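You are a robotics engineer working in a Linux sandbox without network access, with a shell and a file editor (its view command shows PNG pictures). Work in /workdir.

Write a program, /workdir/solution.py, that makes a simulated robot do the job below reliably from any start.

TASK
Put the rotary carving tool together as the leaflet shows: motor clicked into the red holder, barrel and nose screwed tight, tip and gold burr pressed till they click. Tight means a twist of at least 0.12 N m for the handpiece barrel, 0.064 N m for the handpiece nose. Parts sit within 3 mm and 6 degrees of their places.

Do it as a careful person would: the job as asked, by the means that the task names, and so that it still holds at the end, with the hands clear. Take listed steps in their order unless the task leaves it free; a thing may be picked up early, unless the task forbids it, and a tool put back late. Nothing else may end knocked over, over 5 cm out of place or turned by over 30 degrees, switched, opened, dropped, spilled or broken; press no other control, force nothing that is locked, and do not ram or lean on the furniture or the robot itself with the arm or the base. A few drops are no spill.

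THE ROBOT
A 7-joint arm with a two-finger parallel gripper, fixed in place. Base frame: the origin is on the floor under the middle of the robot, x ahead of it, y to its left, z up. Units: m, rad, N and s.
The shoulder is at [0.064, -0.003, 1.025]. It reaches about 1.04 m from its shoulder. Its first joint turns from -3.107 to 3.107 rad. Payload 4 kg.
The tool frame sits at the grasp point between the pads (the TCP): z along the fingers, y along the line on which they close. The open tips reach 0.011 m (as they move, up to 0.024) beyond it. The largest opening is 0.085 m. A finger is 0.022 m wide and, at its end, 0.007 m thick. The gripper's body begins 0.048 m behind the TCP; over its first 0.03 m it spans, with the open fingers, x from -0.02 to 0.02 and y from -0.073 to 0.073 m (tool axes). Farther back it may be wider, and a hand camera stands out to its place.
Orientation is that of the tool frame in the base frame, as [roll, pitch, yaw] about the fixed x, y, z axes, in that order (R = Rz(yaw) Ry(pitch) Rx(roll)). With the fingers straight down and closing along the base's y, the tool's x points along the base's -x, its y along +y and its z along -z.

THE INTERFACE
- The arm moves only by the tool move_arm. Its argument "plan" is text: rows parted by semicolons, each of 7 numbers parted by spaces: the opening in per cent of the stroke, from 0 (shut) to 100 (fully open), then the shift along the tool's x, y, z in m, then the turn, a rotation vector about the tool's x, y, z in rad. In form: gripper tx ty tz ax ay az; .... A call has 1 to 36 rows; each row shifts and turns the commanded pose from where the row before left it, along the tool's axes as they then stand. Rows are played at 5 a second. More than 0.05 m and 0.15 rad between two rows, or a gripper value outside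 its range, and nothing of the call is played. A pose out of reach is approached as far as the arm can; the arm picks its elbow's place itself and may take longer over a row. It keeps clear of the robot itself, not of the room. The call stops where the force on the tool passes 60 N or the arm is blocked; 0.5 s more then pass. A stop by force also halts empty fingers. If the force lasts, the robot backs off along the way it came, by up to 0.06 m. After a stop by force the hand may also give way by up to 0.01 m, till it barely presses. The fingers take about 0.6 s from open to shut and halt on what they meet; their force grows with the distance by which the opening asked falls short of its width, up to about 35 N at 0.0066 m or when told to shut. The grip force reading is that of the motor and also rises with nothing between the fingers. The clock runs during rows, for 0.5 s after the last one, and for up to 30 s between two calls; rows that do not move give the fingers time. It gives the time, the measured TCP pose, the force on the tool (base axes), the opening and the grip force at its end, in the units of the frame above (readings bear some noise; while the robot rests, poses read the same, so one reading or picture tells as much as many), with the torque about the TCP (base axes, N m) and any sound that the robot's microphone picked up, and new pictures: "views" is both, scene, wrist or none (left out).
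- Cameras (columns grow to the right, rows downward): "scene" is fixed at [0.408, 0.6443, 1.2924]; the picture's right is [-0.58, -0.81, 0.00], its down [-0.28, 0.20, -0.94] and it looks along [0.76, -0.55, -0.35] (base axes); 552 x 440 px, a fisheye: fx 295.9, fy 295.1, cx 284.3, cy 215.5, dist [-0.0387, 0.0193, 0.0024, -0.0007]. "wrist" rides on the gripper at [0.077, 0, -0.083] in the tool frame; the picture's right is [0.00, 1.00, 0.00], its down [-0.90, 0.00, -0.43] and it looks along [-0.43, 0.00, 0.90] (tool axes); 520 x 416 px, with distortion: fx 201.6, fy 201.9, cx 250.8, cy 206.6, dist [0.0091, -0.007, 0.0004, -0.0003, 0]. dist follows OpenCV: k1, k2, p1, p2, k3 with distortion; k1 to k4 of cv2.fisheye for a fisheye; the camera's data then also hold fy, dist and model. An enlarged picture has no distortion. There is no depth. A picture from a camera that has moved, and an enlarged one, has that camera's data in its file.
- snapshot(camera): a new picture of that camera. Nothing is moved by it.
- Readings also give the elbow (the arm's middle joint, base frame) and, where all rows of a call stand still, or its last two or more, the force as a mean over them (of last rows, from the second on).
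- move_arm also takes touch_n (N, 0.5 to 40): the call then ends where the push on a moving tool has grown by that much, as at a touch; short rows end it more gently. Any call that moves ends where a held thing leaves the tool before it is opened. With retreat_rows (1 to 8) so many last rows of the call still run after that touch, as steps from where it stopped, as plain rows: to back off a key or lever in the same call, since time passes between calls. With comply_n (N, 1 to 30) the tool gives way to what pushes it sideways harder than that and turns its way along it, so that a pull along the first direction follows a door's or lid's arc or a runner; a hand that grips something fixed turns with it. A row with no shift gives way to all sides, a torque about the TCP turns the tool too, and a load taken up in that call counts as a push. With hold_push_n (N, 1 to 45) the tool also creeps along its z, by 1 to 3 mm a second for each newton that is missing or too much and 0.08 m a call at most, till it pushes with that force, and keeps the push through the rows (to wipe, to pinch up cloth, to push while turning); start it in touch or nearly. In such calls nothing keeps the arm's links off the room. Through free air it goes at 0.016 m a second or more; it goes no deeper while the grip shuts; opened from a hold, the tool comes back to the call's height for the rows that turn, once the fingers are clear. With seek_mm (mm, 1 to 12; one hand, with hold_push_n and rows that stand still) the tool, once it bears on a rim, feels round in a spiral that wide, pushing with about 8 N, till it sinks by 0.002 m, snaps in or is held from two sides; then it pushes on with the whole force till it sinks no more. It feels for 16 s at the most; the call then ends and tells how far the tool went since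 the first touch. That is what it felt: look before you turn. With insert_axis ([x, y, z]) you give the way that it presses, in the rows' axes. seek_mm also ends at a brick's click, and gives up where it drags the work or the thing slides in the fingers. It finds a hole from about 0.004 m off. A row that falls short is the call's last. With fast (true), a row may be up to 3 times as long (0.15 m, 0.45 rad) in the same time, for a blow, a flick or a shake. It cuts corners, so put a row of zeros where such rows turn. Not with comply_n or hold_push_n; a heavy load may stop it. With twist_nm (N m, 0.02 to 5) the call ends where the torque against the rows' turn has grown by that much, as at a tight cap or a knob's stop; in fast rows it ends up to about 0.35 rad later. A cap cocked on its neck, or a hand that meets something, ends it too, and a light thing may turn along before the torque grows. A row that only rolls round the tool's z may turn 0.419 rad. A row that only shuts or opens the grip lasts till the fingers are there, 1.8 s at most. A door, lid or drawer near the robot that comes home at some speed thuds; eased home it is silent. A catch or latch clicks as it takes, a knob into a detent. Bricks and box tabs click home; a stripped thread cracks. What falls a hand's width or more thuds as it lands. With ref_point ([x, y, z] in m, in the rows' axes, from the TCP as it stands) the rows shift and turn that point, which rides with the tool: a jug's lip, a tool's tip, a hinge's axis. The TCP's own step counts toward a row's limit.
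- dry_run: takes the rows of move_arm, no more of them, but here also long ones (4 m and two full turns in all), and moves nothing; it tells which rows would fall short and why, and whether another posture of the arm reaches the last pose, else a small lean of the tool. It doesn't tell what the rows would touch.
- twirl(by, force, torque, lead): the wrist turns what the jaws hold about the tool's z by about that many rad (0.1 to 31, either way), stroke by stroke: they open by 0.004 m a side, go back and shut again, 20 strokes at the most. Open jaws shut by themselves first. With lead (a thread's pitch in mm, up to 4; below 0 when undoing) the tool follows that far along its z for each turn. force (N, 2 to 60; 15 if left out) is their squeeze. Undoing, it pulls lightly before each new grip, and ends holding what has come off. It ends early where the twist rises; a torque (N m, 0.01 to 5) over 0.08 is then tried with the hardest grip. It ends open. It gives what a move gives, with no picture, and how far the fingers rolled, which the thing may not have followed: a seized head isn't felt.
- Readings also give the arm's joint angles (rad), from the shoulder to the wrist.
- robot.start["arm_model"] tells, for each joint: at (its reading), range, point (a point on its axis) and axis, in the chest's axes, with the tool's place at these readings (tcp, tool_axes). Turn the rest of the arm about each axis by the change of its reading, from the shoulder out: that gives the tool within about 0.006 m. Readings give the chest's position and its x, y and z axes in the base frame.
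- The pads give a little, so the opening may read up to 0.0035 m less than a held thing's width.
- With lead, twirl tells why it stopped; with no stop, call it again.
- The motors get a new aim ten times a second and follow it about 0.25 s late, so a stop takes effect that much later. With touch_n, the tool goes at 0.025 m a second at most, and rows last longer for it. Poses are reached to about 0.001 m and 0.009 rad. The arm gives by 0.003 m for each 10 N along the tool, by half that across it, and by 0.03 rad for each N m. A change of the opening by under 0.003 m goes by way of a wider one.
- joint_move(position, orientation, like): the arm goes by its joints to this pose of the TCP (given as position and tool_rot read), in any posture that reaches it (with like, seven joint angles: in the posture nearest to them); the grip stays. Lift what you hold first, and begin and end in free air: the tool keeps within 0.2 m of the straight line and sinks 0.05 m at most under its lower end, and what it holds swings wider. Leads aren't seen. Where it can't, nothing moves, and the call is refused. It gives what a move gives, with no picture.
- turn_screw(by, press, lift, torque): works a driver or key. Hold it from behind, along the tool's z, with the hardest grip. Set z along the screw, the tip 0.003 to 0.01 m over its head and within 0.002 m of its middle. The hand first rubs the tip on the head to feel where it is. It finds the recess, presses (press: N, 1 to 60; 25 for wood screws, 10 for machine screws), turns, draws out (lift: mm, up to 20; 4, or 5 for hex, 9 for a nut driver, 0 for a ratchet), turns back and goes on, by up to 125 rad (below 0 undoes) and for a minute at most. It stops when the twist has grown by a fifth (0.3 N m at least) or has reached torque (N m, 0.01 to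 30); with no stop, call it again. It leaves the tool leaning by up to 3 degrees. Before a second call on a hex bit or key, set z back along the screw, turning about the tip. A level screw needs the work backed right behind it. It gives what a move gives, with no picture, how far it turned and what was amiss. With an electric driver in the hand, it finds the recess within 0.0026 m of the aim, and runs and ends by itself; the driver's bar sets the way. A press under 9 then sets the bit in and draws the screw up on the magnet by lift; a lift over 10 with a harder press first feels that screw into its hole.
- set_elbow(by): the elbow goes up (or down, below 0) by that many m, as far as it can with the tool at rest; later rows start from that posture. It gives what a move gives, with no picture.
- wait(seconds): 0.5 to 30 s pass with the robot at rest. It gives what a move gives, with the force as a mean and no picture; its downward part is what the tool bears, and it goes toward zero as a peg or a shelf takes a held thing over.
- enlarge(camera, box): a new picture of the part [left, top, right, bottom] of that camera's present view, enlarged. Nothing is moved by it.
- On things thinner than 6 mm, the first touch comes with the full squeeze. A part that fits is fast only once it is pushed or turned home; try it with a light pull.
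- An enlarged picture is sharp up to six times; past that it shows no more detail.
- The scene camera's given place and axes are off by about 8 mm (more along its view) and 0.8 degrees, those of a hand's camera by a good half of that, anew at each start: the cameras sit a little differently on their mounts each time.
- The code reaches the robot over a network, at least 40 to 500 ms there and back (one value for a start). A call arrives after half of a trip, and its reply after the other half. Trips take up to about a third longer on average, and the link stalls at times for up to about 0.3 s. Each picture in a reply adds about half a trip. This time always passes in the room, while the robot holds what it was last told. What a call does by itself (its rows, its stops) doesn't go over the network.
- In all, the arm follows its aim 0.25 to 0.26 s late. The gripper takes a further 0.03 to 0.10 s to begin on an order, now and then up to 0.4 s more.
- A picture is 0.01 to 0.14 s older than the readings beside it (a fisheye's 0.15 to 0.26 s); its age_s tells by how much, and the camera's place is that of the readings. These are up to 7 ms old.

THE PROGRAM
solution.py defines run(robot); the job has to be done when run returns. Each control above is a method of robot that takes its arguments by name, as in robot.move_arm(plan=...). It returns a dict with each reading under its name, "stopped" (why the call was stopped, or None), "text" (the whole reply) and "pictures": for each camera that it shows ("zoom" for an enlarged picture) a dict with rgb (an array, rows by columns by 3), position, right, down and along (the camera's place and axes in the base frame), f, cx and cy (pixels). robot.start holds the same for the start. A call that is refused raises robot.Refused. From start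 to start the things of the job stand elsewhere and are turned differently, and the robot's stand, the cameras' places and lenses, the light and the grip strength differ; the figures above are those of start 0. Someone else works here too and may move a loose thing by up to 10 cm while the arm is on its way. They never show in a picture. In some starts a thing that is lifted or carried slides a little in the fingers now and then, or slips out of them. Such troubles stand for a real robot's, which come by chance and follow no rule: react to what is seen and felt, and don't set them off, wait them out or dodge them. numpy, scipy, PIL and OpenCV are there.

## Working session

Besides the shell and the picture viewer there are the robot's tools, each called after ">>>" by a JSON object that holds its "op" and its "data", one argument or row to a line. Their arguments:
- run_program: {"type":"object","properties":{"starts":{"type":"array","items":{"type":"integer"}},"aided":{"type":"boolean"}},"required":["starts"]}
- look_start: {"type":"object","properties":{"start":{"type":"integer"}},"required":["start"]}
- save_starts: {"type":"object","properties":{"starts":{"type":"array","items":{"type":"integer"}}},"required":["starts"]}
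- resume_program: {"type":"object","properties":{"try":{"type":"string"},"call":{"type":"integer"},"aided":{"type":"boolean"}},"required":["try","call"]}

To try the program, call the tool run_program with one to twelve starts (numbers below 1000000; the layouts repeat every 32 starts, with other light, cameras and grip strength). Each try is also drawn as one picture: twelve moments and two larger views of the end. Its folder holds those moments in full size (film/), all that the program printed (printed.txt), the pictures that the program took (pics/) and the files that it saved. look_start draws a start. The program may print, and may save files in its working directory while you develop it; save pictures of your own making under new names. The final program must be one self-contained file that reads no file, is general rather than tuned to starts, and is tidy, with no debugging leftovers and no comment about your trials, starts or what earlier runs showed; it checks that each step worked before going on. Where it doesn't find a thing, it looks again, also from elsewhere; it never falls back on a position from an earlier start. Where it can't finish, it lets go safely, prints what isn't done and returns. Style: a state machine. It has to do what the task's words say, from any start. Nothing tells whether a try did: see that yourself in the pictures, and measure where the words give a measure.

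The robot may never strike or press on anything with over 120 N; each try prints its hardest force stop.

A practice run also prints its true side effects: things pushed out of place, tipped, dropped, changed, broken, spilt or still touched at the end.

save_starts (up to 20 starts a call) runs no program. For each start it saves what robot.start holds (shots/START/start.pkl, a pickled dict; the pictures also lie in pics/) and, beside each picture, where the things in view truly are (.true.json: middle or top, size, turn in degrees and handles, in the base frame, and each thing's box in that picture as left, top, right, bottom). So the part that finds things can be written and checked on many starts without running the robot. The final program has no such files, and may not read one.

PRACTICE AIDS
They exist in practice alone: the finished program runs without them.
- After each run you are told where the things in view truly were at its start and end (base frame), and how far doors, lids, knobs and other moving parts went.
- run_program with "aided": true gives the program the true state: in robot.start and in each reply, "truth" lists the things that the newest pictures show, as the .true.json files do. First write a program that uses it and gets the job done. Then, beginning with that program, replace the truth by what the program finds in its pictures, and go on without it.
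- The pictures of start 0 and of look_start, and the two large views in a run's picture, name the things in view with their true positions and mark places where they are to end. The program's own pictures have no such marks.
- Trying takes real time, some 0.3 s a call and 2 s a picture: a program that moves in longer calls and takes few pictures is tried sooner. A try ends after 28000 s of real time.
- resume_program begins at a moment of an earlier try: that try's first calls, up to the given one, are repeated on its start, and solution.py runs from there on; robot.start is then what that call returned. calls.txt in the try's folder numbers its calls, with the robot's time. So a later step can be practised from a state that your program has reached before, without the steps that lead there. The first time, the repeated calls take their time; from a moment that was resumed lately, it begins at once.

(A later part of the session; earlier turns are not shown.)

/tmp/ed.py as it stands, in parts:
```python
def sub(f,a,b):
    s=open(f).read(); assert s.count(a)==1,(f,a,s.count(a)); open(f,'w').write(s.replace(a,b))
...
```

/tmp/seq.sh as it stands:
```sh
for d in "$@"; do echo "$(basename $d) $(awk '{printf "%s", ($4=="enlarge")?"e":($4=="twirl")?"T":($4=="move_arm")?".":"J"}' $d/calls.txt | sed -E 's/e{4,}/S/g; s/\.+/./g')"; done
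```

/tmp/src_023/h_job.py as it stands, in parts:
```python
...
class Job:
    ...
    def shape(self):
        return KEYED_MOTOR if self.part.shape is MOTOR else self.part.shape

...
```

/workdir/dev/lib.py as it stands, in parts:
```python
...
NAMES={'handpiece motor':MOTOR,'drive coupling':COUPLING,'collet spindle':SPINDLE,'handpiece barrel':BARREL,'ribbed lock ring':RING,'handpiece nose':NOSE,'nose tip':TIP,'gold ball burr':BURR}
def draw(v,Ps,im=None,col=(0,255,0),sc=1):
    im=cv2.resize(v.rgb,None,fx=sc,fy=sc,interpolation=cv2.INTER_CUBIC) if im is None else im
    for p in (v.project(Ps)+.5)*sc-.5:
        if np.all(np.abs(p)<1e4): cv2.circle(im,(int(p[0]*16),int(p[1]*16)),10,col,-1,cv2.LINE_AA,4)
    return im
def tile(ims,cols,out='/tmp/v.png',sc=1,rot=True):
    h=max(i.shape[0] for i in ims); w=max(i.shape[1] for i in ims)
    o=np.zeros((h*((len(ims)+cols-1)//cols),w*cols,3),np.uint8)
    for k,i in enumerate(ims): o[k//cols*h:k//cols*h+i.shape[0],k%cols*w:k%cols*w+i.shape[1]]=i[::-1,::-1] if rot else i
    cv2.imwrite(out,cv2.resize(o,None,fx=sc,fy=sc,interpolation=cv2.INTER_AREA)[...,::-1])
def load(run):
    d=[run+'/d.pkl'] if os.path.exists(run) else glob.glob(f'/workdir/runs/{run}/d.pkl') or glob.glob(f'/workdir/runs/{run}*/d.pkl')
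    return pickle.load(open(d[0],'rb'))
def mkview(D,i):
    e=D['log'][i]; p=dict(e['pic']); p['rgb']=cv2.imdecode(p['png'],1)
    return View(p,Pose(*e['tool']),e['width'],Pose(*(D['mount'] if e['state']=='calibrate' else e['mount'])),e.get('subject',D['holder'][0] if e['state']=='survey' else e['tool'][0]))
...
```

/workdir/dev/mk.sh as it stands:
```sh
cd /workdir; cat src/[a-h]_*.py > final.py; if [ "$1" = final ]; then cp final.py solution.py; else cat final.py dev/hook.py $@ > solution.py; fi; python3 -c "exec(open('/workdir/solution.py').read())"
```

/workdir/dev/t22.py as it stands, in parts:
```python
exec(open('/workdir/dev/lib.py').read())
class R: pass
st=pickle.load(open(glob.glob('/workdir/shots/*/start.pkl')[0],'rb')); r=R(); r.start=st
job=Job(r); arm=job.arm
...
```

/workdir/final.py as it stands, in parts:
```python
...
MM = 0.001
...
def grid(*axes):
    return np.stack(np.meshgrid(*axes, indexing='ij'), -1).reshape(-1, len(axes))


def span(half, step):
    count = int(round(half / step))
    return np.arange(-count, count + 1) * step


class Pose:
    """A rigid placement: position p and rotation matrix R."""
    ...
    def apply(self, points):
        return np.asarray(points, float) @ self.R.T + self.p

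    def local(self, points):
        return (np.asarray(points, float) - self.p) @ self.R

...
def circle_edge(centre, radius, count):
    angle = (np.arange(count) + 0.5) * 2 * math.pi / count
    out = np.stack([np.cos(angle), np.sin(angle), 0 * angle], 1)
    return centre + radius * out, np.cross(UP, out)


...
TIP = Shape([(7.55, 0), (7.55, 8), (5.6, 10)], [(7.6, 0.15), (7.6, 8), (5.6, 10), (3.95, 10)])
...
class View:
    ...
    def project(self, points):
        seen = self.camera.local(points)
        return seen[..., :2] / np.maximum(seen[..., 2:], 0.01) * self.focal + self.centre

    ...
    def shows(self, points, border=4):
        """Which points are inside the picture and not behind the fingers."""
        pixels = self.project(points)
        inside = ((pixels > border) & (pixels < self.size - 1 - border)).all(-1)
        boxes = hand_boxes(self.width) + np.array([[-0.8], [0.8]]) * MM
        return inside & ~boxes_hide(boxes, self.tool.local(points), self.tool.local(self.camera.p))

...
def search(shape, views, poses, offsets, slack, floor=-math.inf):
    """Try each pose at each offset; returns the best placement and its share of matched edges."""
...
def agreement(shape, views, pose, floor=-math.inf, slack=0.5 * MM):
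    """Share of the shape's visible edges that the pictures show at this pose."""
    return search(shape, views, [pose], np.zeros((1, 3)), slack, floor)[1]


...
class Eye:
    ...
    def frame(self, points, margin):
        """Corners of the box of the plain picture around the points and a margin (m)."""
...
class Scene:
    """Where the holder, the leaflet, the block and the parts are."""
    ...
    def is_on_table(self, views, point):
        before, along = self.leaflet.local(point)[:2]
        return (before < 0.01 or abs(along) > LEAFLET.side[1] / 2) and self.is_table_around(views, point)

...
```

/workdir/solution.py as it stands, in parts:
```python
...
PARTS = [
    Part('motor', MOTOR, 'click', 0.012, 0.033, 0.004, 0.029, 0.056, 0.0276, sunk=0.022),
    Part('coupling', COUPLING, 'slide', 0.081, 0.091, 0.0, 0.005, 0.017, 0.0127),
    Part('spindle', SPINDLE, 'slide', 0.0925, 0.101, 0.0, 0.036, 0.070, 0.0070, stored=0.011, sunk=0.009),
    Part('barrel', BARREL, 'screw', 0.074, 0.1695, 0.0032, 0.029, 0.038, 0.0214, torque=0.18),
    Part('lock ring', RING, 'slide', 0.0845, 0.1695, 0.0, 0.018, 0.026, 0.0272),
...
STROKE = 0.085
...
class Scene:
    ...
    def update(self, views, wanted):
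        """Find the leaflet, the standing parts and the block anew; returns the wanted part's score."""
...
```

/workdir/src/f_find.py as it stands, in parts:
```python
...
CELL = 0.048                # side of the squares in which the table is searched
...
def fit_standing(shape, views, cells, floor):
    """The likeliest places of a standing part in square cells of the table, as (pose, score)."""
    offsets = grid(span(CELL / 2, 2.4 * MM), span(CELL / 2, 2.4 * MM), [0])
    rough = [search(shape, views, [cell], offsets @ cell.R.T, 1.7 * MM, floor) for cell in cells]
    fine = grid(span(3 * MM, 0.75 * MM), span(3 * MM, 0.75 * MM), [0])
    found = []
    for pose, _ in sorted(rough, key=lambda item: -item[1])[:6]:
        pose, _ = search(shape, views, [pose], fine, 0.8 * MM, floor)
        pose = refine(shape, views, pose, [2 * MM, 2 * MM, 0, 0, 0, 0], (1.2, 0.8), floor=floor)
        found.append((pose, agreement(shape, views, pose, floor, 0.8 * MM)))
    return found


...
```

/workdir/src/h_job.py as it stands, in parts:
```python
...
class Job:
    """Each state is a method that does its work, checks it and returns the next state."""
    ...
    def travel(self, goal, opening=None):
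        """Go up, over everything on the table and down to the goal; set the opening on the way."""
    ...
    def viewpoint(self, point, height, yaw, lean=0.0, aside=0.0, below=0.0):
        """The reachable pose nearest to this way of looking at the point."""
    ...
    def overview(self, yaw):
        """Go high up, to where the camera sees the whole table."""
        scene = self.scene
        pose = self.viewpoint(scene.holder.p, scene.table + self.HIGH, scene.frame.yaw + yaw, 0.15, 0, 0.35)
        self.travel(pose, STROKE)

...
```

```bash
cd /workdir && cmp solution.py runs/046_start231/solution.py && echo same; sh /tmp/seq.sh runs/046_*; cat > /tmp/ev.py <<'EOF'
import glob,sys,cv2,numpy as np,os
def events(run):
    calls=[l.split() for l in open(run+'/calls.txt')]
    en=[int(c[0]) for c in calls if c[3]=='enlarge']
    pics=sorted(p for p in glob.glob(run+'/pics/*.png') if not os.path.basename(p).startswith('000'))
    assert len(en)==len(pics),(run,len(en),len(pics))
    groups=[]
    for k,n in enumerate(en):
        if groups and en[groups[-1][-1]]==n-1: groups[-1].append(k)
        else: groups.append([k])
    return pics,groups
def sheet(rows,out,sc=.5):
    W=max(len(r) for r in rows); ims=[]
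    for r in rows:
        line=[]
        for tag,p in r:
            im=cv2.resize(cv2.imread(p)[::-1,::-1],(260,208),interpolation=cv2.INTER_AREA); cv2.putText(im,tag,(3,14),0,.45,(0,255,255),1); line.append(im)
        ims.append(np.hstack(line+[np.zeros((208,260,3),np.uint8)]*(W-len(line))))
    cv2.imwrite(out,np.vstack(ims))
rows=[]
for run in sorted(glob.glob('/workdir/runs/04[3-6]_*')):
    pics,g=events(run); S=[i for i in range(8,len(g)-1) if len(g[i])>=4 and len(g[i+1])>=4][1:]
    for i in S:
        idx=[x[-1] for x in g[i-3:i]]+[x[0] for x in g[i+2:i+5]]
        rows.append([('%s %s %s'%(run[-3:],os.path.basename(pics[k])[:3],'before' if n<3 else 'after'),pics[k]) for n,k in enumerate(idx)])
print(len(rows)); h=(len(rows)+1)//2; sheet(rows[:h],'/tmp/v.png'); sheet(rows[h:],'/tmp/v2.png')
EOF
python3 /tmp/ev.py
```

```text
same
046_start224 .ee.e.e.e.e.e.e.e.S.S.e.e.e.ee.e.e.e.e.e.e.e.e.e.ee.e.e.e.e.ee.TT.e.e.e.e.e.e.e.e.e.ee.TT.e.e.e.e.e.e.e.e.e.ee.e.
046_start225 .eee.e.e.e.e.e.e.e.S.S.e.e.e.S.S.e.e.e.ee.e.e.e.e.e.e.e.e.e.ee.e.e.e.e.ee.TT.e.e.e.e.e.e.e.e.e.ee.TT.e.e.e.e.e.e.e.e.e.ee.e.
046_start226 .eee.e.e.e.e.e.e.e.S.S.e.e.e.ee.e.e.e.e.e.e.e.e.e.ee.e.e.e.e.ee.TT.e.e.e.e.e.e.e.e.e.ee.TT.e.e.e.e.e.e.e.e.e.ee.e.
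046_start227 .eee.e.e.e.e.e.e.e.S.S.e.e.e.ee.e.e.e.e.e.e.e.e.e.ee.e.e.e.e.ee.TT.e.e.e.e.e.e.e.e.e.ee.TT.e.e.e.e.e.e.e.e.e.ee.e.
046_start228 .ee.e.e.e.e.e.e.e.S.S.e.e.e.ee.e.e.e.S.S.e.e.e.e.e.e.e.e.ee.e.e.e.e.ee.TT.e.e.e.e.e.e.e.e.e.ee.TT.e.S.S.e.e.e.e.e.e.e.e.e.S.S.e.e.e.e.e.e.e.e.ee.e.e.ee.e.
046_start229 .ee.e.e.e.e.e.e.e.S.S.e.e.e.ee.e.e.e.e.e.e.e.e.e.ee.e.e.e.e.ee.TT.e.e.e.e.e.e.e.e.e.ee.TT.e.e.e.e.e.e.e.e.e.ee.e.
046_start230 .ee.e.e.e.e.e.e.e.S.S.e.e.e.ee.e.e.e.e.e.e.e.e.e.ee.e.e.e.e.ee.TT.e.e.e.e.e.e.e.e.e.ee.TT.e.e.e.e.e.e.e.e.e.ee.e.
046_start231 .eee.e.e.e.e.e.e.e.S.S.e.e.e.ee.e.e.e.e.S.S.e.e.e.e.e.e.J.e.J.e.e.e.e.ee.e.e.e.e.e.e.e.e.e.e.ee.TT.e.e.e.e.e.e.e.e.e.ee.TT.e.e.e.e.e.e.e.e.e.ee.e.
11
```

View /tmp/v.png

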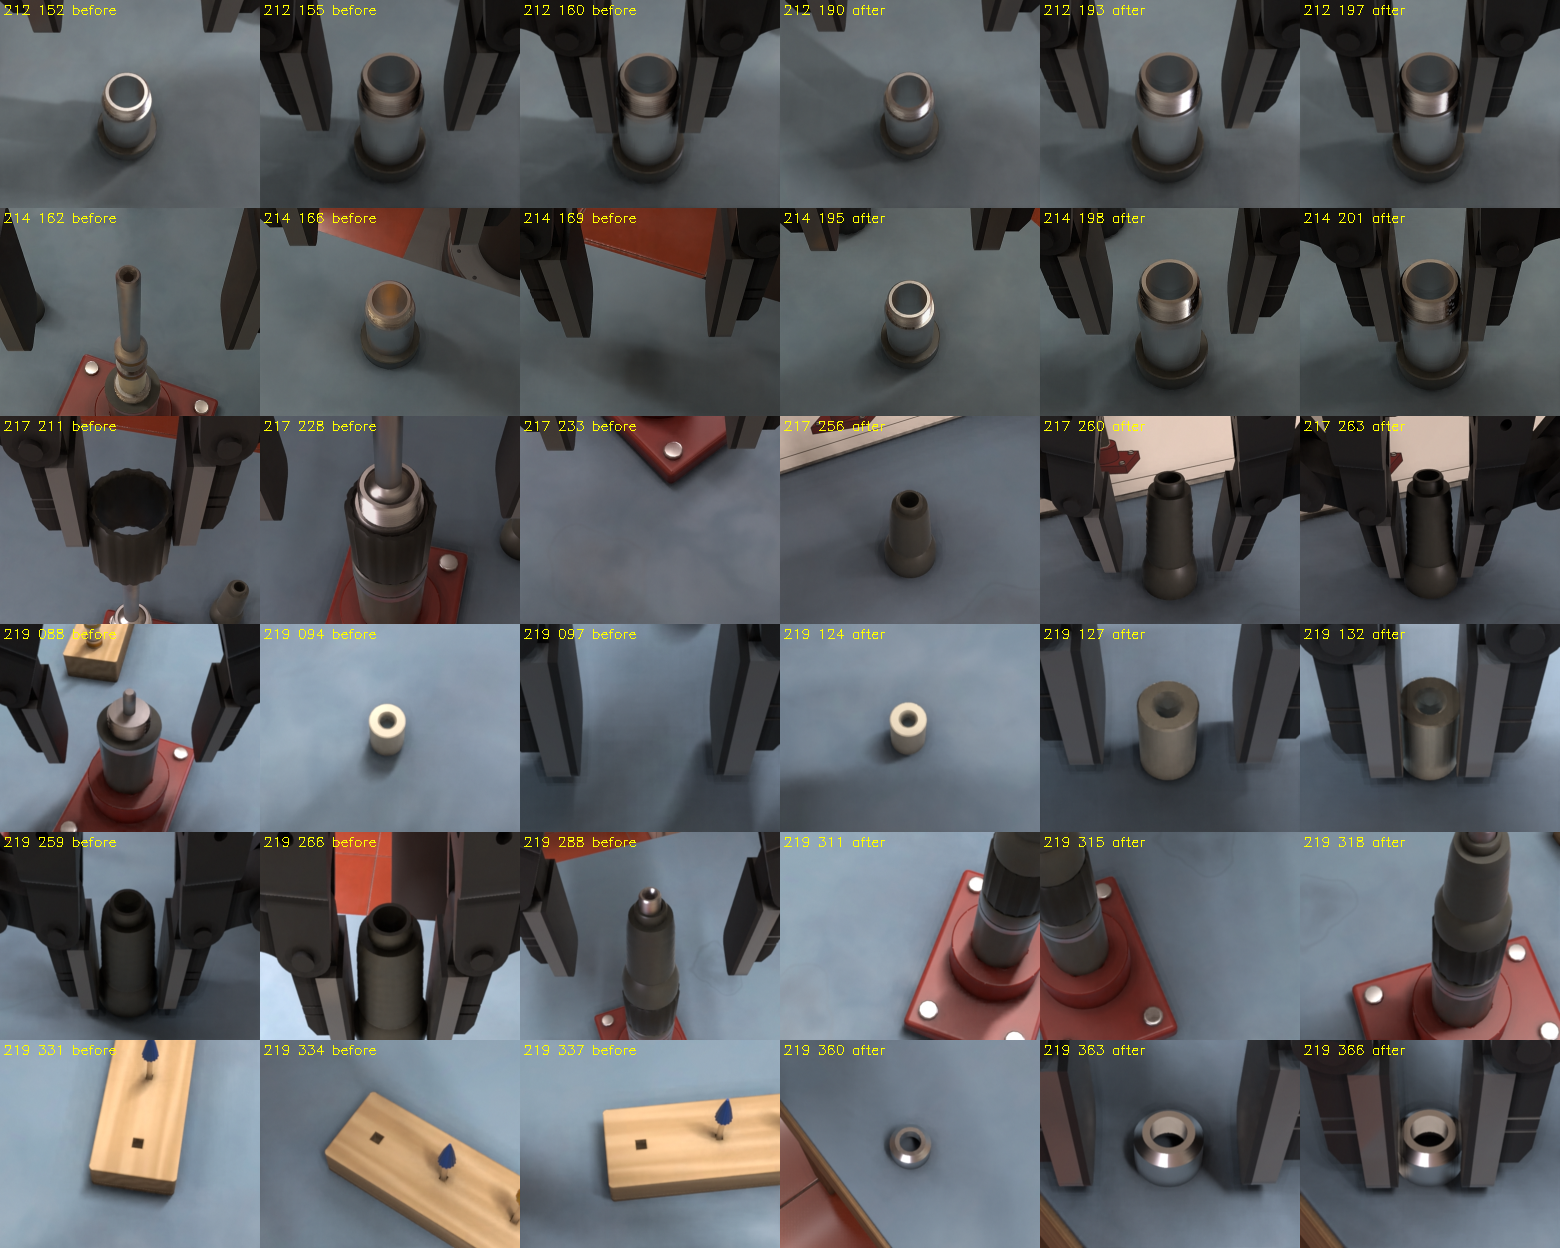

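View /tmp/v2.png

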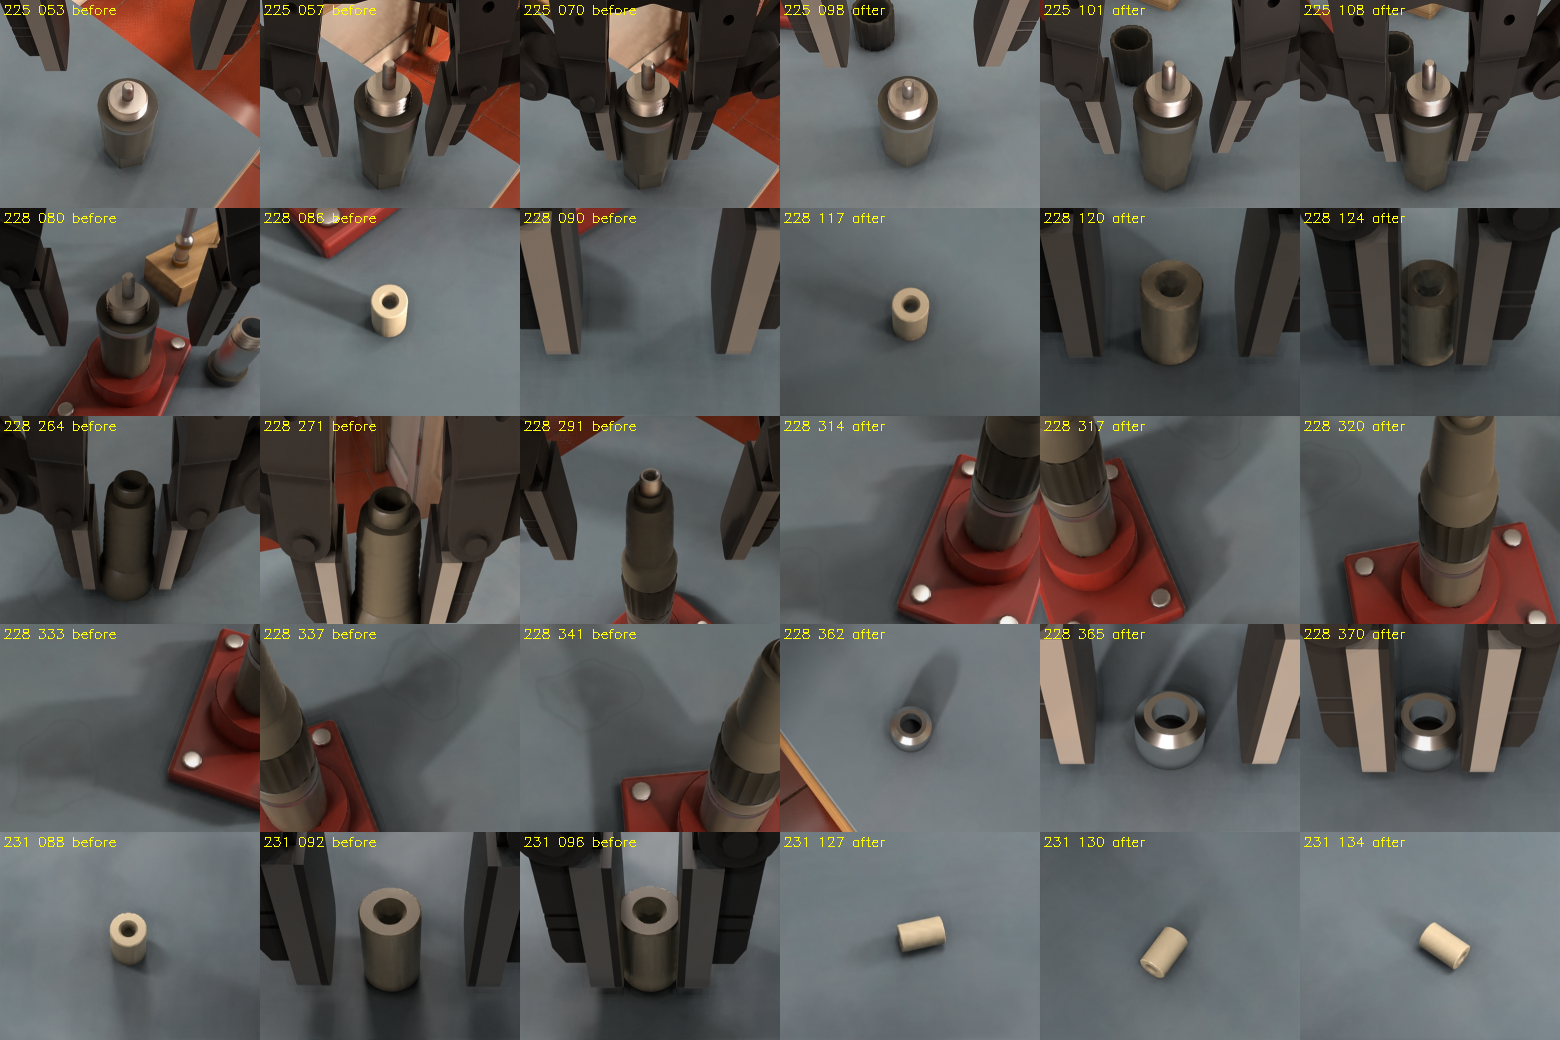

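```bash
cd /workdir && cat > /tmp/d.py <<'EOF'
def _stop(self):
    self.overview(-0.4); return None
Job.hunt = _stop
EOF
sh dev/mk.sh /tmp/d.py
```

```text
(no output)
```

>>> {"op": "run_program", "data": {
  "starts": [219,228],
  "aided": true
}}

```text
start 219: the program ran to its end; ended at 96 s after 38 calls; force stops 0; side effects: none; picture: runs/047_start219/film.png
truly, at the start (base frame, m): drive coupling middle [0.566, -0.011, 0.75], turned 165.0 degrees; collet spindle middle [0.755, -0.13, 0.789], turned -79.0 degrees; ribbed lock ring middle [0.826, 0.006, 0.755], turned -149.0 degrees; handpiece motor middle [0.752, 0.042, 0.779], turned 101.0 degrees; handpiece barrel middle [0.635, 0.049, 0.764], turned -175.0 degrees; handpiece nose middle [0.775, 0.095, 0.765], turned -125.0 degrees; nose tip middle [0.48, -0.051, 0.745], turned -63.0 degrees; gold ball burr middle [0.771, -0.208, 0.77], turned -79.0 degrees
truly, at the end (base frame, m): drive coupling middle [0.566, -0.011, 0.75], turned 165.0 degrees; collet spindle middle [0.755, -0.13, 0.789], turned -79.0 degrees; ribbed lock ring middle [0.826, 0.006, 0.755], turned -149.0 degrees; handpiece motor middle [0.752, 0.042, 0.779], turned 101.0 degrees; handpiece barrel middle [0.635, 0.049, 0.764], turned -175.0 degrees; handpiece nose middle [0.775, 0.095, 0.765], turned -125.0 degrees; nose tip middle [0.48, -0.051, 0.745], turned -63.0 degrees; gold ball burr middle [0.771, -0.208, 0.77], turned -79.0 degrees; blue taper burr middle [0.763, -0.169, 0.771], turned -79.0 degrees; burr block middle [0.763, -0.169, 0.75], turned -79.0 degrees; carving tool leaflet middle [0.999, -0.021, 0.873], turned -87.0 degrees
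 cpu 29

start 228: the program ran to its end; ended at 80 s after 37 calls; force stops 0; side effects: none; picture: runs/047_start228/film.png
truly, at the start (base frame, m): drive coupling middle [0.514, 0.125, 0.75], turned 133.0 degrees; collet spindle middle [0.584, -0.027, 0.789], turned -118.0 degrees; ribbed lock ring middle [0.409, -0.088, 0.755], turned -44.0 degrees; handpiece motor middle [0.57, 0.173, 0.779], turned -111.0 degrees; handpiece barrel middle [0.521, 0.04, 0.764], turned 177.0 degrees; handpiece nose middle [0.687, 0.141, 0.765], turned 4.0 degrees; nose tip middle [0.39, 0.06, 0.745], turned 109.0 degrees; gold ball burr middle [0.546, -0.098, 0.77], turned -118.0 degrees; blue taper burr middle [0.565, -0.063, 0.771], turned -118.0 degrees; burr block middle [0.565, -0.063, 0.75], turned -118.0 degrees
truly, at the end (base frame, m): drive coupling middle [0.514, 0.125, 0.75], turned 133.0 degrees; collet spindle middle [0.584, -0.027, 0.789], turned -118.0 degrees; ribbed lock ring middle [0.409, -0.088, 0.755], turned -44.0 degrees; handpiece motor middle [0.57, 0.173, 0.779], turned -111.0 degrees; handpiece barrel middle [0.521, 0.04, 0.764], turned 177.0 degrees; handpiece nose middle [0.687, 0.141, 0.765], turned 4.0 degrees; nose tip middle [0.39, 0.06, 0.745], turned 109.0 degrees; gold ball burr middle [0.546, -0.098, 0.77], turned -118.0 degrees; blue taper burr middle [0.565, -0.063, 0.771], turned -118.0 degrees; burr block middle [0.565, -0.063, 0.75], turned -118.0 degrees; carving tool leaflet middle [0.909, 0.07, 0.873], turned -87.0 degrees
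 cpu 28
```

```bash
cd /workdir && sh dev/mk.sh final && cmp solution.py /tmp/solution_043.py && echo restored; grep "seen" runs/047_start*/log.txt | cut -c1-200
```

```text
restored
runs/047_start219/log.txt:      seen motor [751.29  41.1  740.17] False [0.51 0.51] err [-0.71 -0.9   0.67] tilt 0
runs/047_start219/log.txt:      seen coupling [565.42 -11.48 740.17] False [0.39] err [-0.58 -0.48  0.17] tilt 0
runs/047_start219/log.txt:      seen spindle [ 754.17 -129.84  751.17] False [0.4  0.39] err [-0.83  0.16  0.67] tilt 0
runs/047_start219/log.txt:      seen barrel [635.26  48.37 740.17] False [0.39 0.38] err [ 0.26 -0.63  0.17] tilt 0
runs/047_start219/log.txt:      seen lock ring [825.69   5.59 740.17] False [0.54 0.53 0.23] err [-0.31 -0.41 -0.33] tilt 0
runs/047_start219/log.txt:      seen nose [774.53  94.21 740.17] False [0.5  0.29 0.28] err [-0.47 -0.79  0.17] tilt 0
runs/047_start219/log.txt:      seen tip None None [0.24] ([0.48, -0.051, 0.745], 0)
runs/047_start219/log.txt:      seen gold burr [ 771.12 -208.99  744.17] False [0.55] err [ 0.12 -0.99  0.17] tilt 0
runs/047_start228/log.txt:      seen motor [569.44 172.79 740.3 ] False [0.37] err [-0.56 -0.21  0.8 ] tilt 0
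runs/047_start228/log.txt:      seen coupling [513.69 124.51 740.3 ] False [0.51] err [-0.31 -0.49  0.3 ] tilt 0
runs/047_start228/log.txt:      seen spindle [583.42 -27.7  751.3 ] False [0.45] err [-0.58 -0.7   0.8 ] tilt 0
runs/047_start228/log.txt:      seen barrel [521.39  39.67 740.3 ] False [0.42 0.23] err [ 0.39 -0.33  0.3 ] tilt 0
runs/047_start228/log.txt:      seen lock ring [408.26 -88.44 740.3 ] False [0.56 0.56 0.56 0.23] err [-0.74 -0.44 -0.2 ] tilt 0
runs/047_start228/log.txt:      seen nose [687.07 140.03 740.3 ] False [0.49 0.23] err [ 0.07 -0.97  0.3 ] tilt 0
runs/047_start228/log.txt:      seen tip None None [0.28] ([0.39, 0.06, 0.745], 0)
runs/047_start228/log.txt:      seen gold burr [545.97 -98.48 744.3 ] False [0.63] err [-0.03 -0.48  0.3 ] tilt 0
```

```bash
cd /workdir && cat > /tmp/t.py <<'EOF'
exec(open('/workdir/dev/lib.py').read())
ims=[]
st=pickle.load(open(glob.glob('/workdir/shots/*/start.pkl')[0],'rb'))
for run,t in (('047_start219',[0.48,-0.051,0.74]),('047_start228',[0.39,0.06,0.74])):
  D=load(run); ids=[i for i,e in enumerate(D['log']) if e['state']=='survey']; V=[mkview(D,i) for i in ids]
  s=Scene(Pose(*D['holder']),np.array([0.064,0,1.025])); t=np.array(t); t[2]=s.table
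  print(run,'local',s.frame.local(t),[ (v.project(t),v.size,v.shows(t[None])) for v in V], 'on table',s.is_on_table(V,t))
  print('  fit',[(np.round((p.p-t)*1e3,1),round(sc,2)) for p,sc in fit_standing(TIP,V,[Pose(t)],-1)], [agreement(TIP,[v],Pose(t),-1,.8*MM) for v in V])
  cells=[s.frame*Pose(m) for m in grid(span(s.DEPTH,CELL),span(s.WIDTH,CELL),[0])]
  offsets = grid(span(CELL / 2, 2.4 * MM), span(CELL / 2, 2.4 * MM), [0])
  rough=sorted([search(TIP,V,[c],offsets@c.R.T,1.7*MM) for c in cells],key=lambda f:-f[1])
  print('  rough',[(np.int32((p.p-t)[:2]*1e3).tolist(),round(float(sc),2)) for p,sc in rough[:14]])
  ims+=[draw(v,np.r_[circle_edge(t,.02,30)[0],s.frame.apply(grid(span(s.DEPTH,CELL),span(s.WIDTH,CELL),[0]))]) for v in V]
tile(ims,2,sc=.55)
EOF
python3 /tmp/t.py
```

```text
047_start219 local [-0.2   -0.031  0.   ] [(array([778.911, -60.467]), array([1421,  764]), array([False])), (array([482.983,  12.247]), array([1359,  766]), array([ True]))] on table True
  fit [(array([-1.3, -1.3,  0. ]), np.float64(0.53))] [np.float64(0.0), np.float64(0.10043103448275863)]
  rough [([84, 40], 0.62), ([449, -35], 0.5), ([223, -9], 0.49), ([223, -9], 0.49), ([178, 69], 0.48), ([452, -122], 0.45), ([223, 69], 0.44), ([284, -83], 0.43), ([175, 69], 0.43), ([315, 156], 0.41), ([175, -9], 0.41), ([0, 0], 0.37), ([121, -268], 0.37), ([159, 105], 0.36)]
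047_start228 local [-0.19 -0.02  0.  ] [(array([738.911,  -7.325]), array([1315,  778]), array([False])), (array([511.645,  22.522]), array([1385,  768]), array([ True]))] on table True
  fit [(array([-0.3, -0.3, -0. ]), np.float64(0.54))] [np.float64(0.3713043478260869), np.float64(0.45858974358974364)]
  rough [([122, 65], 0.65), ([451, -57], 0.5), ([168, 58], 0.48), ([168, -18], 0.48), ([213, -18], 0.46), ([213, 58], 0.44), ([2, 1], 0.44), ([453, -143], 0.43), ([199, -95], 0.43), ([132, -20], 0.39), ([441, 106], 0.38), ([-30, 284], 0.37), ([-4, 272], 0.37), ([-30, 284], 0.36)]
```

View /tmp/v.png

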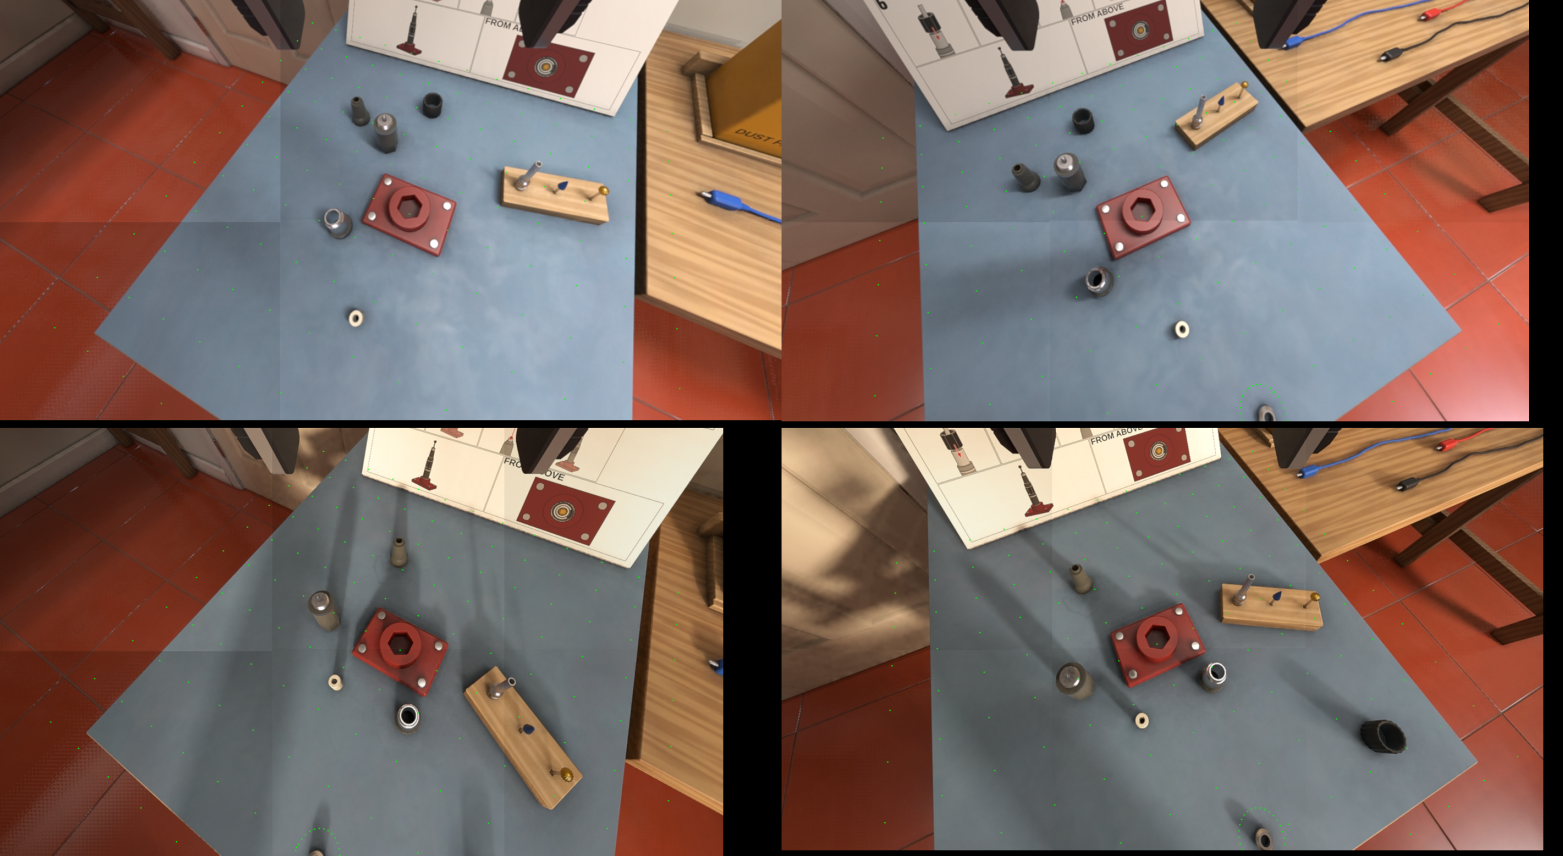

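```bash
cd /workdir && cat > /tmp/e6.py <<'EOF'
exec(open('/tmp/ed.py').read())
F,H='src/f_find.py','src/h_job.py'
sub(F,"key=lambda item: -item[1])[:6]:","key=lambda item: -item[1])[:12]:")
sub(H,'''        pose = self.viewpoint(scene.holder.p, scene.table + self.HIGH, scene.frame.yaw + yaw, 0.15, 0, 0.35)
        self.travel(pose, STROKE)''','''        middle = scene.frame.apply([-0.03, 0, 0])
        self.travel(self.viewpoint(middle, scene.table + self.HIGH, scene.frame.yaw + yaw, 0.15, 0, 0.35), STROKE)''')
EOF
python3 /tmp/e6.py && cat > /tmp/t.py <<'EOF'
exec(open('/workdir/dev/lib.py').read())
for run in ['047_start219','047_start228']+['039_start%d'%k for k in range(104,110)]:
  D=load(run); ids=[i for i,e in enumerate(D['log']) if e['state']=='survey'][:2]; V=[mkview(D,i) for i in ids]
  s=Scene(Pose(*D['holder']),np.array([0.064,0,1.025])); t0=time.process_time(); s.update(V,PARTS[0]); T=D['log'][ids[-1]]['truth']
  print(run,[round(float(np.linalg.norm(s.places[p].apply(p.shape.middle)-T[n]['centre'])*1e3),1) if p in s.places and n in T else None for p,n in zip(PARTS,NAMES)],'%.0f s'%(time.process_time()-t0),flush=True)
EOF
python3 /tmp/t.py; sh dev/mk.sh final; awk 'length>116' solution.py; cp solution.py /tmp/solution_048.py; cp -r src /tmp/src_048
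```

```text
047_start219 [1.3, 0.8, 1.1, 0.7, 0.6, 0.9, 1.9, 1.0] 25 s
047_start228 [1.0, 0.7, 1.2, 0.6, 0.9, 1.0, 0.5, 0.6] 26 s
039_start104 [0.7, 0.4, 1.7, 1.0, 0.9, 0.4, 1.0, 0.9] 25 s
039_start105 [1.0, 0.9, 1.4, 0.5, 0.9, 0.7, 1.7, 1.0] 24 s
039_start106 [0.9, 0.3, 0.6, 0.5, 0.8, 0.3, 1.3, 0.4] 22 s
039_start107 [0.9, 0.4, 0.7, 1.2, 0.9, 0.6, 0.2, 0.5] 21 s
039_start108 [0.7, 1.2, 0.9, 0.5, 1.0, 0.7, 0.5, 0.5] 25 s
039_start109 [1.3, 0.3, 0.7, 0.8, 0.9, 0.3, 0.3, 1.2] 23 s
```

>>> {"op": "run_program", "data": {
  "starts": [251,260,238,241,247,249,257,263]
}}

```text
start 251: the program ran to its end; ended at 657 s after 295 calls; force stops 0; side effects: none; picture: runs/048_start251/film.png
truly, at the start (base frame, m): drive coupling middle [0.566, -0.011, 0.75], turned 165.0 degrees; collet spindle middle [0.755, -0.13, 0.789], turned -79.0 degrees; ribbed lock ring middle [0.826, 0.006, 0.755], turned -149.0 degrees; handpiece motor middle [0.752, 0.042, 0.779], turned 101.0 degrees; handpiece barrel middle [0.635, 0.049, 0.764], turned -175.0 degrees; handpiece nose middle [0.775, 0.095, 0.765], turned -125.0 degrees; nose tip middle [0.48, -0.051, 0.745], turned -63.0 degrees; blue taper burr middle [0.763, -0.169, 0.771], turned -79.0 degrees; burr block middle [0.763, -0.169, 0.75], turned -79.0 degrees
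truly, at the end (base frame, m): collet spindle middle [0.68, -0.02, 0.871], turned -86.0 degrees; ribbed lock ring middle [0.68, -0.02, 0.839], turned -148.0 degrees; handpiece motor middle [0.68, -0.02, 0.792], turned 88.0 degrees; handpiece barrel middle [0.68, -0.02, 0.838], turned -175.0 degrees; handpiece nose middle [0.68, -0.02, 0.879], turned -121.0 degrees; nose tip middle [0.68, -0.02, 0.905], turned -62.0 degrees; gold ball burr middle [0.68, -0.02, 0.915], turned -79.0 degrees; blue taper burr middle [0.763, -0.169, 0.771], turned -79.0 degrees; burr block middle [0.763, -0.169, 0.75], turned -79.0 degrees; carving tool leaflet middle [0.999, -0.021, 0.873], turned -87.0 degrees
The carving tool is put together.

start 260: the program ran to its end; ended at 888 s after 371 calls; force stops 0; side effects: none; picture: runs/048_start260/film.png
truly, at the start (base frame, m): drive coupling middle [0.514, 0.125, 0.75], turned 133.0 degrees; collet spindle middle [0.584, -0.027, 0.789], turned -118.0 degrees; ribbed lock ring middle [0.409, -0.088, 0.755], turned -44.0 degrees; handpiece motor middle [0.57, 0.173, 0.779], turned -111.0 degrees; handpiece barrel middle [0.521, 0.04, 0.764], turned 177.0 degrees; handpiece nose middle [0.687, 0.141, 0.765], turned 4.0 degrees; nose tip middle [0.39, 0.06, 0.745], turned 109.0 degrees; gold ball burr middle [0.546, -0.098, 0.77], turned -118.0 degrees; blue taper burr middle [0.565, -0.063, 0.771], turned -118.0 degrees; burr block middle [0.565, -0.063, 0.75], turned -118.0 degrees
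truly, at the end (base frame, m): collet spindle middle [0.58, 0.08, 0.871], turned -118.0 degrees; ribbed lock ring middle [0.58, 0.08, 0.839], turned -70.0 degrees; handpiece motor middle [0.58, 0.08, 0.792], turned -152.0 degrees; handpiece barrel middle [0.58, 0.08, 0.838], turned -178.0 degrees; handpiece nose middle [0.58, 0.08, 0.879], turned 7.0 degrees; nose tip middle [0.58, 0.08, 0.905], turned 107.0 degrees; gold ball burr middle [0.58, 0.08, 0.915], turned -122.0 degrees; blue taper burr middle [0.565, -0.063, 0.771], turned -118.0 degrees; burr block middle [0.565, -0.063, 0.75], turned -118.0 degrees; carving tool leaflet middle [0.909, 0.07, 0.873], turned -87.0 degrees
The carving tool is put together.

start 238: the program ran to its end; ended at 655 s after 283 calls; force stops 0; side effects: none; picture: runs/048_start238/film.png
truly, at the start (base frame, m): drive coupling middle [0.672, -0.17, 0.75], turned -166.0 degrees; collet spindle middle [0.814, -0.079, 0.789], turned -117.0 degrees; ribbed lock ring middle [0.784, 0.021, 0.755], turned 140.0 degrees; handpiece motor middle [0.854, 0.004, 0.779], turned -159.0 degrees; handpiece barrel middle [0.51, 0.015, 0.764], turned -123.0 degrees; handpiece nose middle [0.625, -0.135, 0.765], turned 27.0 degrees; nose tip middle [0.764, 0.105, 0.745], turned -112.0 degrees; gold ball burr middle [0.778, -0.15, 0.77], turned -117.0 degrees
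truly, at the end (base frame, m): collet spindle middle [0.68, -0.02, 0.871], turned -120.0 degrees; ribbed lock ring middle [0.68, -0.019, 0.839], turned 140.0 degrees; handpiece motor middle [0.68, -0.02, 0.792], turned 148.0 degrees; handpiece barrel middle [0.68, -0.02, 0.838], turned -124.0 degrees; handpiece nose middle [0.68, -0.02, 0.879], turned 34.0 degrees; nose tip middle [0.68, -0.02, 0.905], turned -111.0 degrees; gold ball burr middle [0.68, -0.02, 0.915], turned -118.0 degrees; blue taper burr middle [0.796, -0.114, 0.771], turned -117.0 degrees; burr block middle [0.796, -0.114, 0.75], turned -117.0 degrees; carving tool leaflet middle [0.989, 0.002, 0.873], turned -91.0 degrees
The carving tool is put together.

start 241: the program ran to its end; ended at 682 s after 310 calls; force stops 0; side effects: none; picture: runs/048_start241/film.png
truly, at the start (base frame, m): drive coupling middle [0.461, 0.222, 0.75], turned -140.0 degrees; collet spindle middle [0.759, 0.133, 0.789], turned -35.0 degrees; ribbed lock ring middle [0.7, 0.083, 0.755], turned 85.0 degrees; handpiece motor middle [0.51, 0.203, 0.779], turned -4.0 degrees; handpiece barrel middle [0.587, 0.059, 0.764], turned -65.0 degrees; handpiece nose middle [0.692, -0.019, 0.765], turned -36.0 degrees; nose tip middle [0.64, 0.338, 0.745], turned -134.0 degrees
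truly, at the end (base frame, m): collet spindle middle [0.601, 0.148, 0.871], turned -38.0 degrees; ribbed lock ring middle [0.601, 0.149, 0.839], turned 81.0 degrees; handpiece motor middle [0.601, 0.148, 0.792], turned 13.0 degrees; handpiece barrel middle [0.601, 0.148, 0.838], turned -67.0 degrees; handpiece nose middle [0.601, 0.148, 0.879], turned -38.0 degrees; nose tip middle [0.601, 0.148, 0.905], turned -149.0 degrees; gold ball burr middle [0.601, 0.148, 0.915], turned -36.0 degrees; blue taper burr middle [0.793, 0.11, 0.771], turned -35.0 degrees; burr block middle [0.793, 0.11, 0.75], turned -35.0 degrees; carving tool leaflet middle [0.827, 0.366, 0.873], turned -38.0 degrees
truly, parts that move: door lever turns from 0 (shut) to 40 (open) degrees: -0 at the start, -0 to -0 on the way, -0 at the end
The carving tool is put together.

start 247: the program ran to its end; ended at 741 s after 284 calls; force stops 0; side effects: none; picture: runs/048_start247/film.png
truly, at the start (base frame, m): drive coupling middle [0.496, 0.094, 0.75], turned 51.0 degrees; collet spindle middle [0.698, 0.136, 0.789], turned -113.0 degrees; ribbed lock ring middle [0.501, 0.3, 0.755], turned -10.0 degrees; handpiece motor middle [0.452, 0.181, 0.779], turned 114.0 degrees; handpiece barrel middle [0.4, 0.249, 0.764], turned -136.0 degrees; handpiece nose middle [0.489, 0.005, 0.765], turned 51.0 degrees; nose tip middle [0.687, 0.263, 0.745], turned -59.0 degrees
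truly, at the end (base frame, m): collet spindle middle [0.58, 0.13, 0.871], turned -114.0 degrees; ribbed lock ring middle [0.58, 0.13, 0.839], turned -9.0 degrees; handpiece motor middle [0.58, 0.13, 0.792], turned 88.0 degrees; handpiece barrel middle [0.58, 0.13, 0.838], turned -137.0 degrees; handpiece nose middle [0.58, 0.13, 0.879], turned 54.0 degrees; nose tip middle [0.58, 0.13, 0.905], turned -55.0 degrees; gold ball burr middle [0.58, 0.13, 0.915], turned -112.0 degrees; burr block middle [0.682, 0.099, 0.75], turned -113.0 degrees; carving tool leaflet middle [0.88, 0.13, 0.873], turned -88.0 degrees
The carving tool is put together.

start 249: the program ran to its end; ended at 630 s after 287 calls; force stops 0; side effects: none; picture: runs/048_start249/film.png
truly, at the start (base frame, m): drive coupling middle [0.612, 0.039, 0.75], turned -108.0 degrees; collet spindle middle [0.8, -0.031, 0.789], turned -86.0 degrees; ribbed lock ring middle [0.593, 0.092, 0.755], turned 132.0 degrees; handpiece motor middle [0.835, 0.136, 0.779], turned -72.0 degrees; handpiece barrel middle [0.634, 0.161, 0.764], turned -107.0 degrees; handpiece nose middle [0.741, 0.099, 0.765], turned 80.0 degrees; nose tip middle [0.513, -0.007, 0.745], turned -73.0 degrees; gold ball burr middle [0.806, -0.11, 0.77], turned -86.0 degrees
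truly, at the end (base frame, m): collet spindle middle [0.68, 0.03, 0.871], turned -86.0 degrees; ribbed lock ring middle [0.68, 0.03, 0.839], turned 126.0 degrees; handpiece motor middle [0.68, 0.03, 0.792], turned -92.0 degrees; handpiece barrel middle [0.68, 0.03, 0.838], turned -102.0 degrees; handpiece nose middle [0.68, 0.03, 0.879], turned 82.0 degrees; nose tip middle [0.68, 0.03, 0.905], turned -102.0 degrees; gold ball burr middle [0.68, 0.03, 0.915], turned -77.0 degrees; blue taper burr middle [0.803, -0.07, 0.771], turned -86.0 degrees; burr block middle [0.803, -0.07, 0.75], turned -86.0 degrees; carving tool leaflet middle [0.996, 0.039, 0.873], turned -85.0 degrees
The carving tool is put together.

start 257: the program ran to its end; ended at 708 s after 317 calls; force stops 0; side effects: none; picture: runs/048_start257/film.png
truly, at the start (base frame, m): drive coupling middle [0.543, -0.144, 0.75], turned 156.0 degrees; collet spindle middle [0.736, -0.046, 0.789], turned -113.0 degrees; ribbed lock ring middle [0.6, -0.11, 0.755], turned -43.0 degrees; handpiece motor middle [0.462, -0.207, 0.779], turned -156.0 degrees; handpiece barrel middle [0.696, 0.131, 0.764], turned 115.0 degrees; handpiece nose middle [0.653, 0.187, 0.765], turned -5.0 degrees; nose tip middle [0.568, 0.034, 0.745], turned 0.0 degrees; gold ball burr middle [0.704, -0.12, 0.77], turned -113.0 degrees
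truly, at the end (base frame, m): collet spindle middle [0.63, -0.02, 0.871], turned -117.0 degrees; ribbed lock ring middle [0.63, -0.02, 0.839], turned -42.0 degrees; handpiece motor middle [0.63, -0.02, 0.792], turned -152.0 degrees; handpiece barrel middle [0.63, -0.02, 0.838], turned 111.0 degrees; handpiece nose middle [0.63, -0.02, 0.879], turned -1.0 degrees; nose tip middle [0.63, -0.02, 0.905], turned -8.0 degrees; gold ball burr middle [0.63, -0.02, 0.915], turned -112.0 degrees; blue taper burr middle [0.719, -0.084, 0.771], turned -114.0 degrees; burr block middle [0.719, -0.084, 0.75], turned -114.0 degrees; carving tool leaflet middle [0.927, -0.036, 0.873], turned -87.0 degrees
The carving tool is put together.

start 263: the program ran to its end; ended at 714 s after 292 calls; force stops 0; side effects: none; picture: runs/048_start263/film.png
truly, at the start (base frame, m): drive coupling middle [0.601, 0.001, 0.75], turned 12.0 degrees; ribbed lock ring middle [0.586, 0.075, 0.755], turned -82.0 degrees; handpiece motor middle [0.77, 0.17, 0.779], turned 130.0 degrees; handpiece barrel middle [0.559, 0.283, 0.764], turned 136.0 degrees; handpiece nose middle [0.709, 0.18, 0.765], turned -50.0 degrees
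truly, at the end (base frame, m): collet spindle middle [0.73, 0.08, 0.871], turned -93.0 degrees; ribbed lock ring middle [0.73, 0.08, 0.839], turned -79.0 degrees; handpiece motor middle [0.73, 0.08, 0.792], turned 89.0 degrees; handpiece barrel middle [0.73, 0.08, 0.838], turned 137.0 degrees; handpiece nose middle [0.73, 0.08, 0.879], turned -46.0 degrees; nose tip middle [0.73, 0.08, 0.905], turned -61.0 degrees; gold ball burr middle [0.73, 0.08, 0.915], turned -82.0 degrees; blue taper burr middle [0.788, -0.059, 0.771], turned -90.0 degrees; burr block middle [0.788, -0.059, 0.75], turned -90.0 degrees; carving tool leaflet middle [1.014, 0.06, 0.873], turned -89.0 degrees
The carving tool is put together.
```

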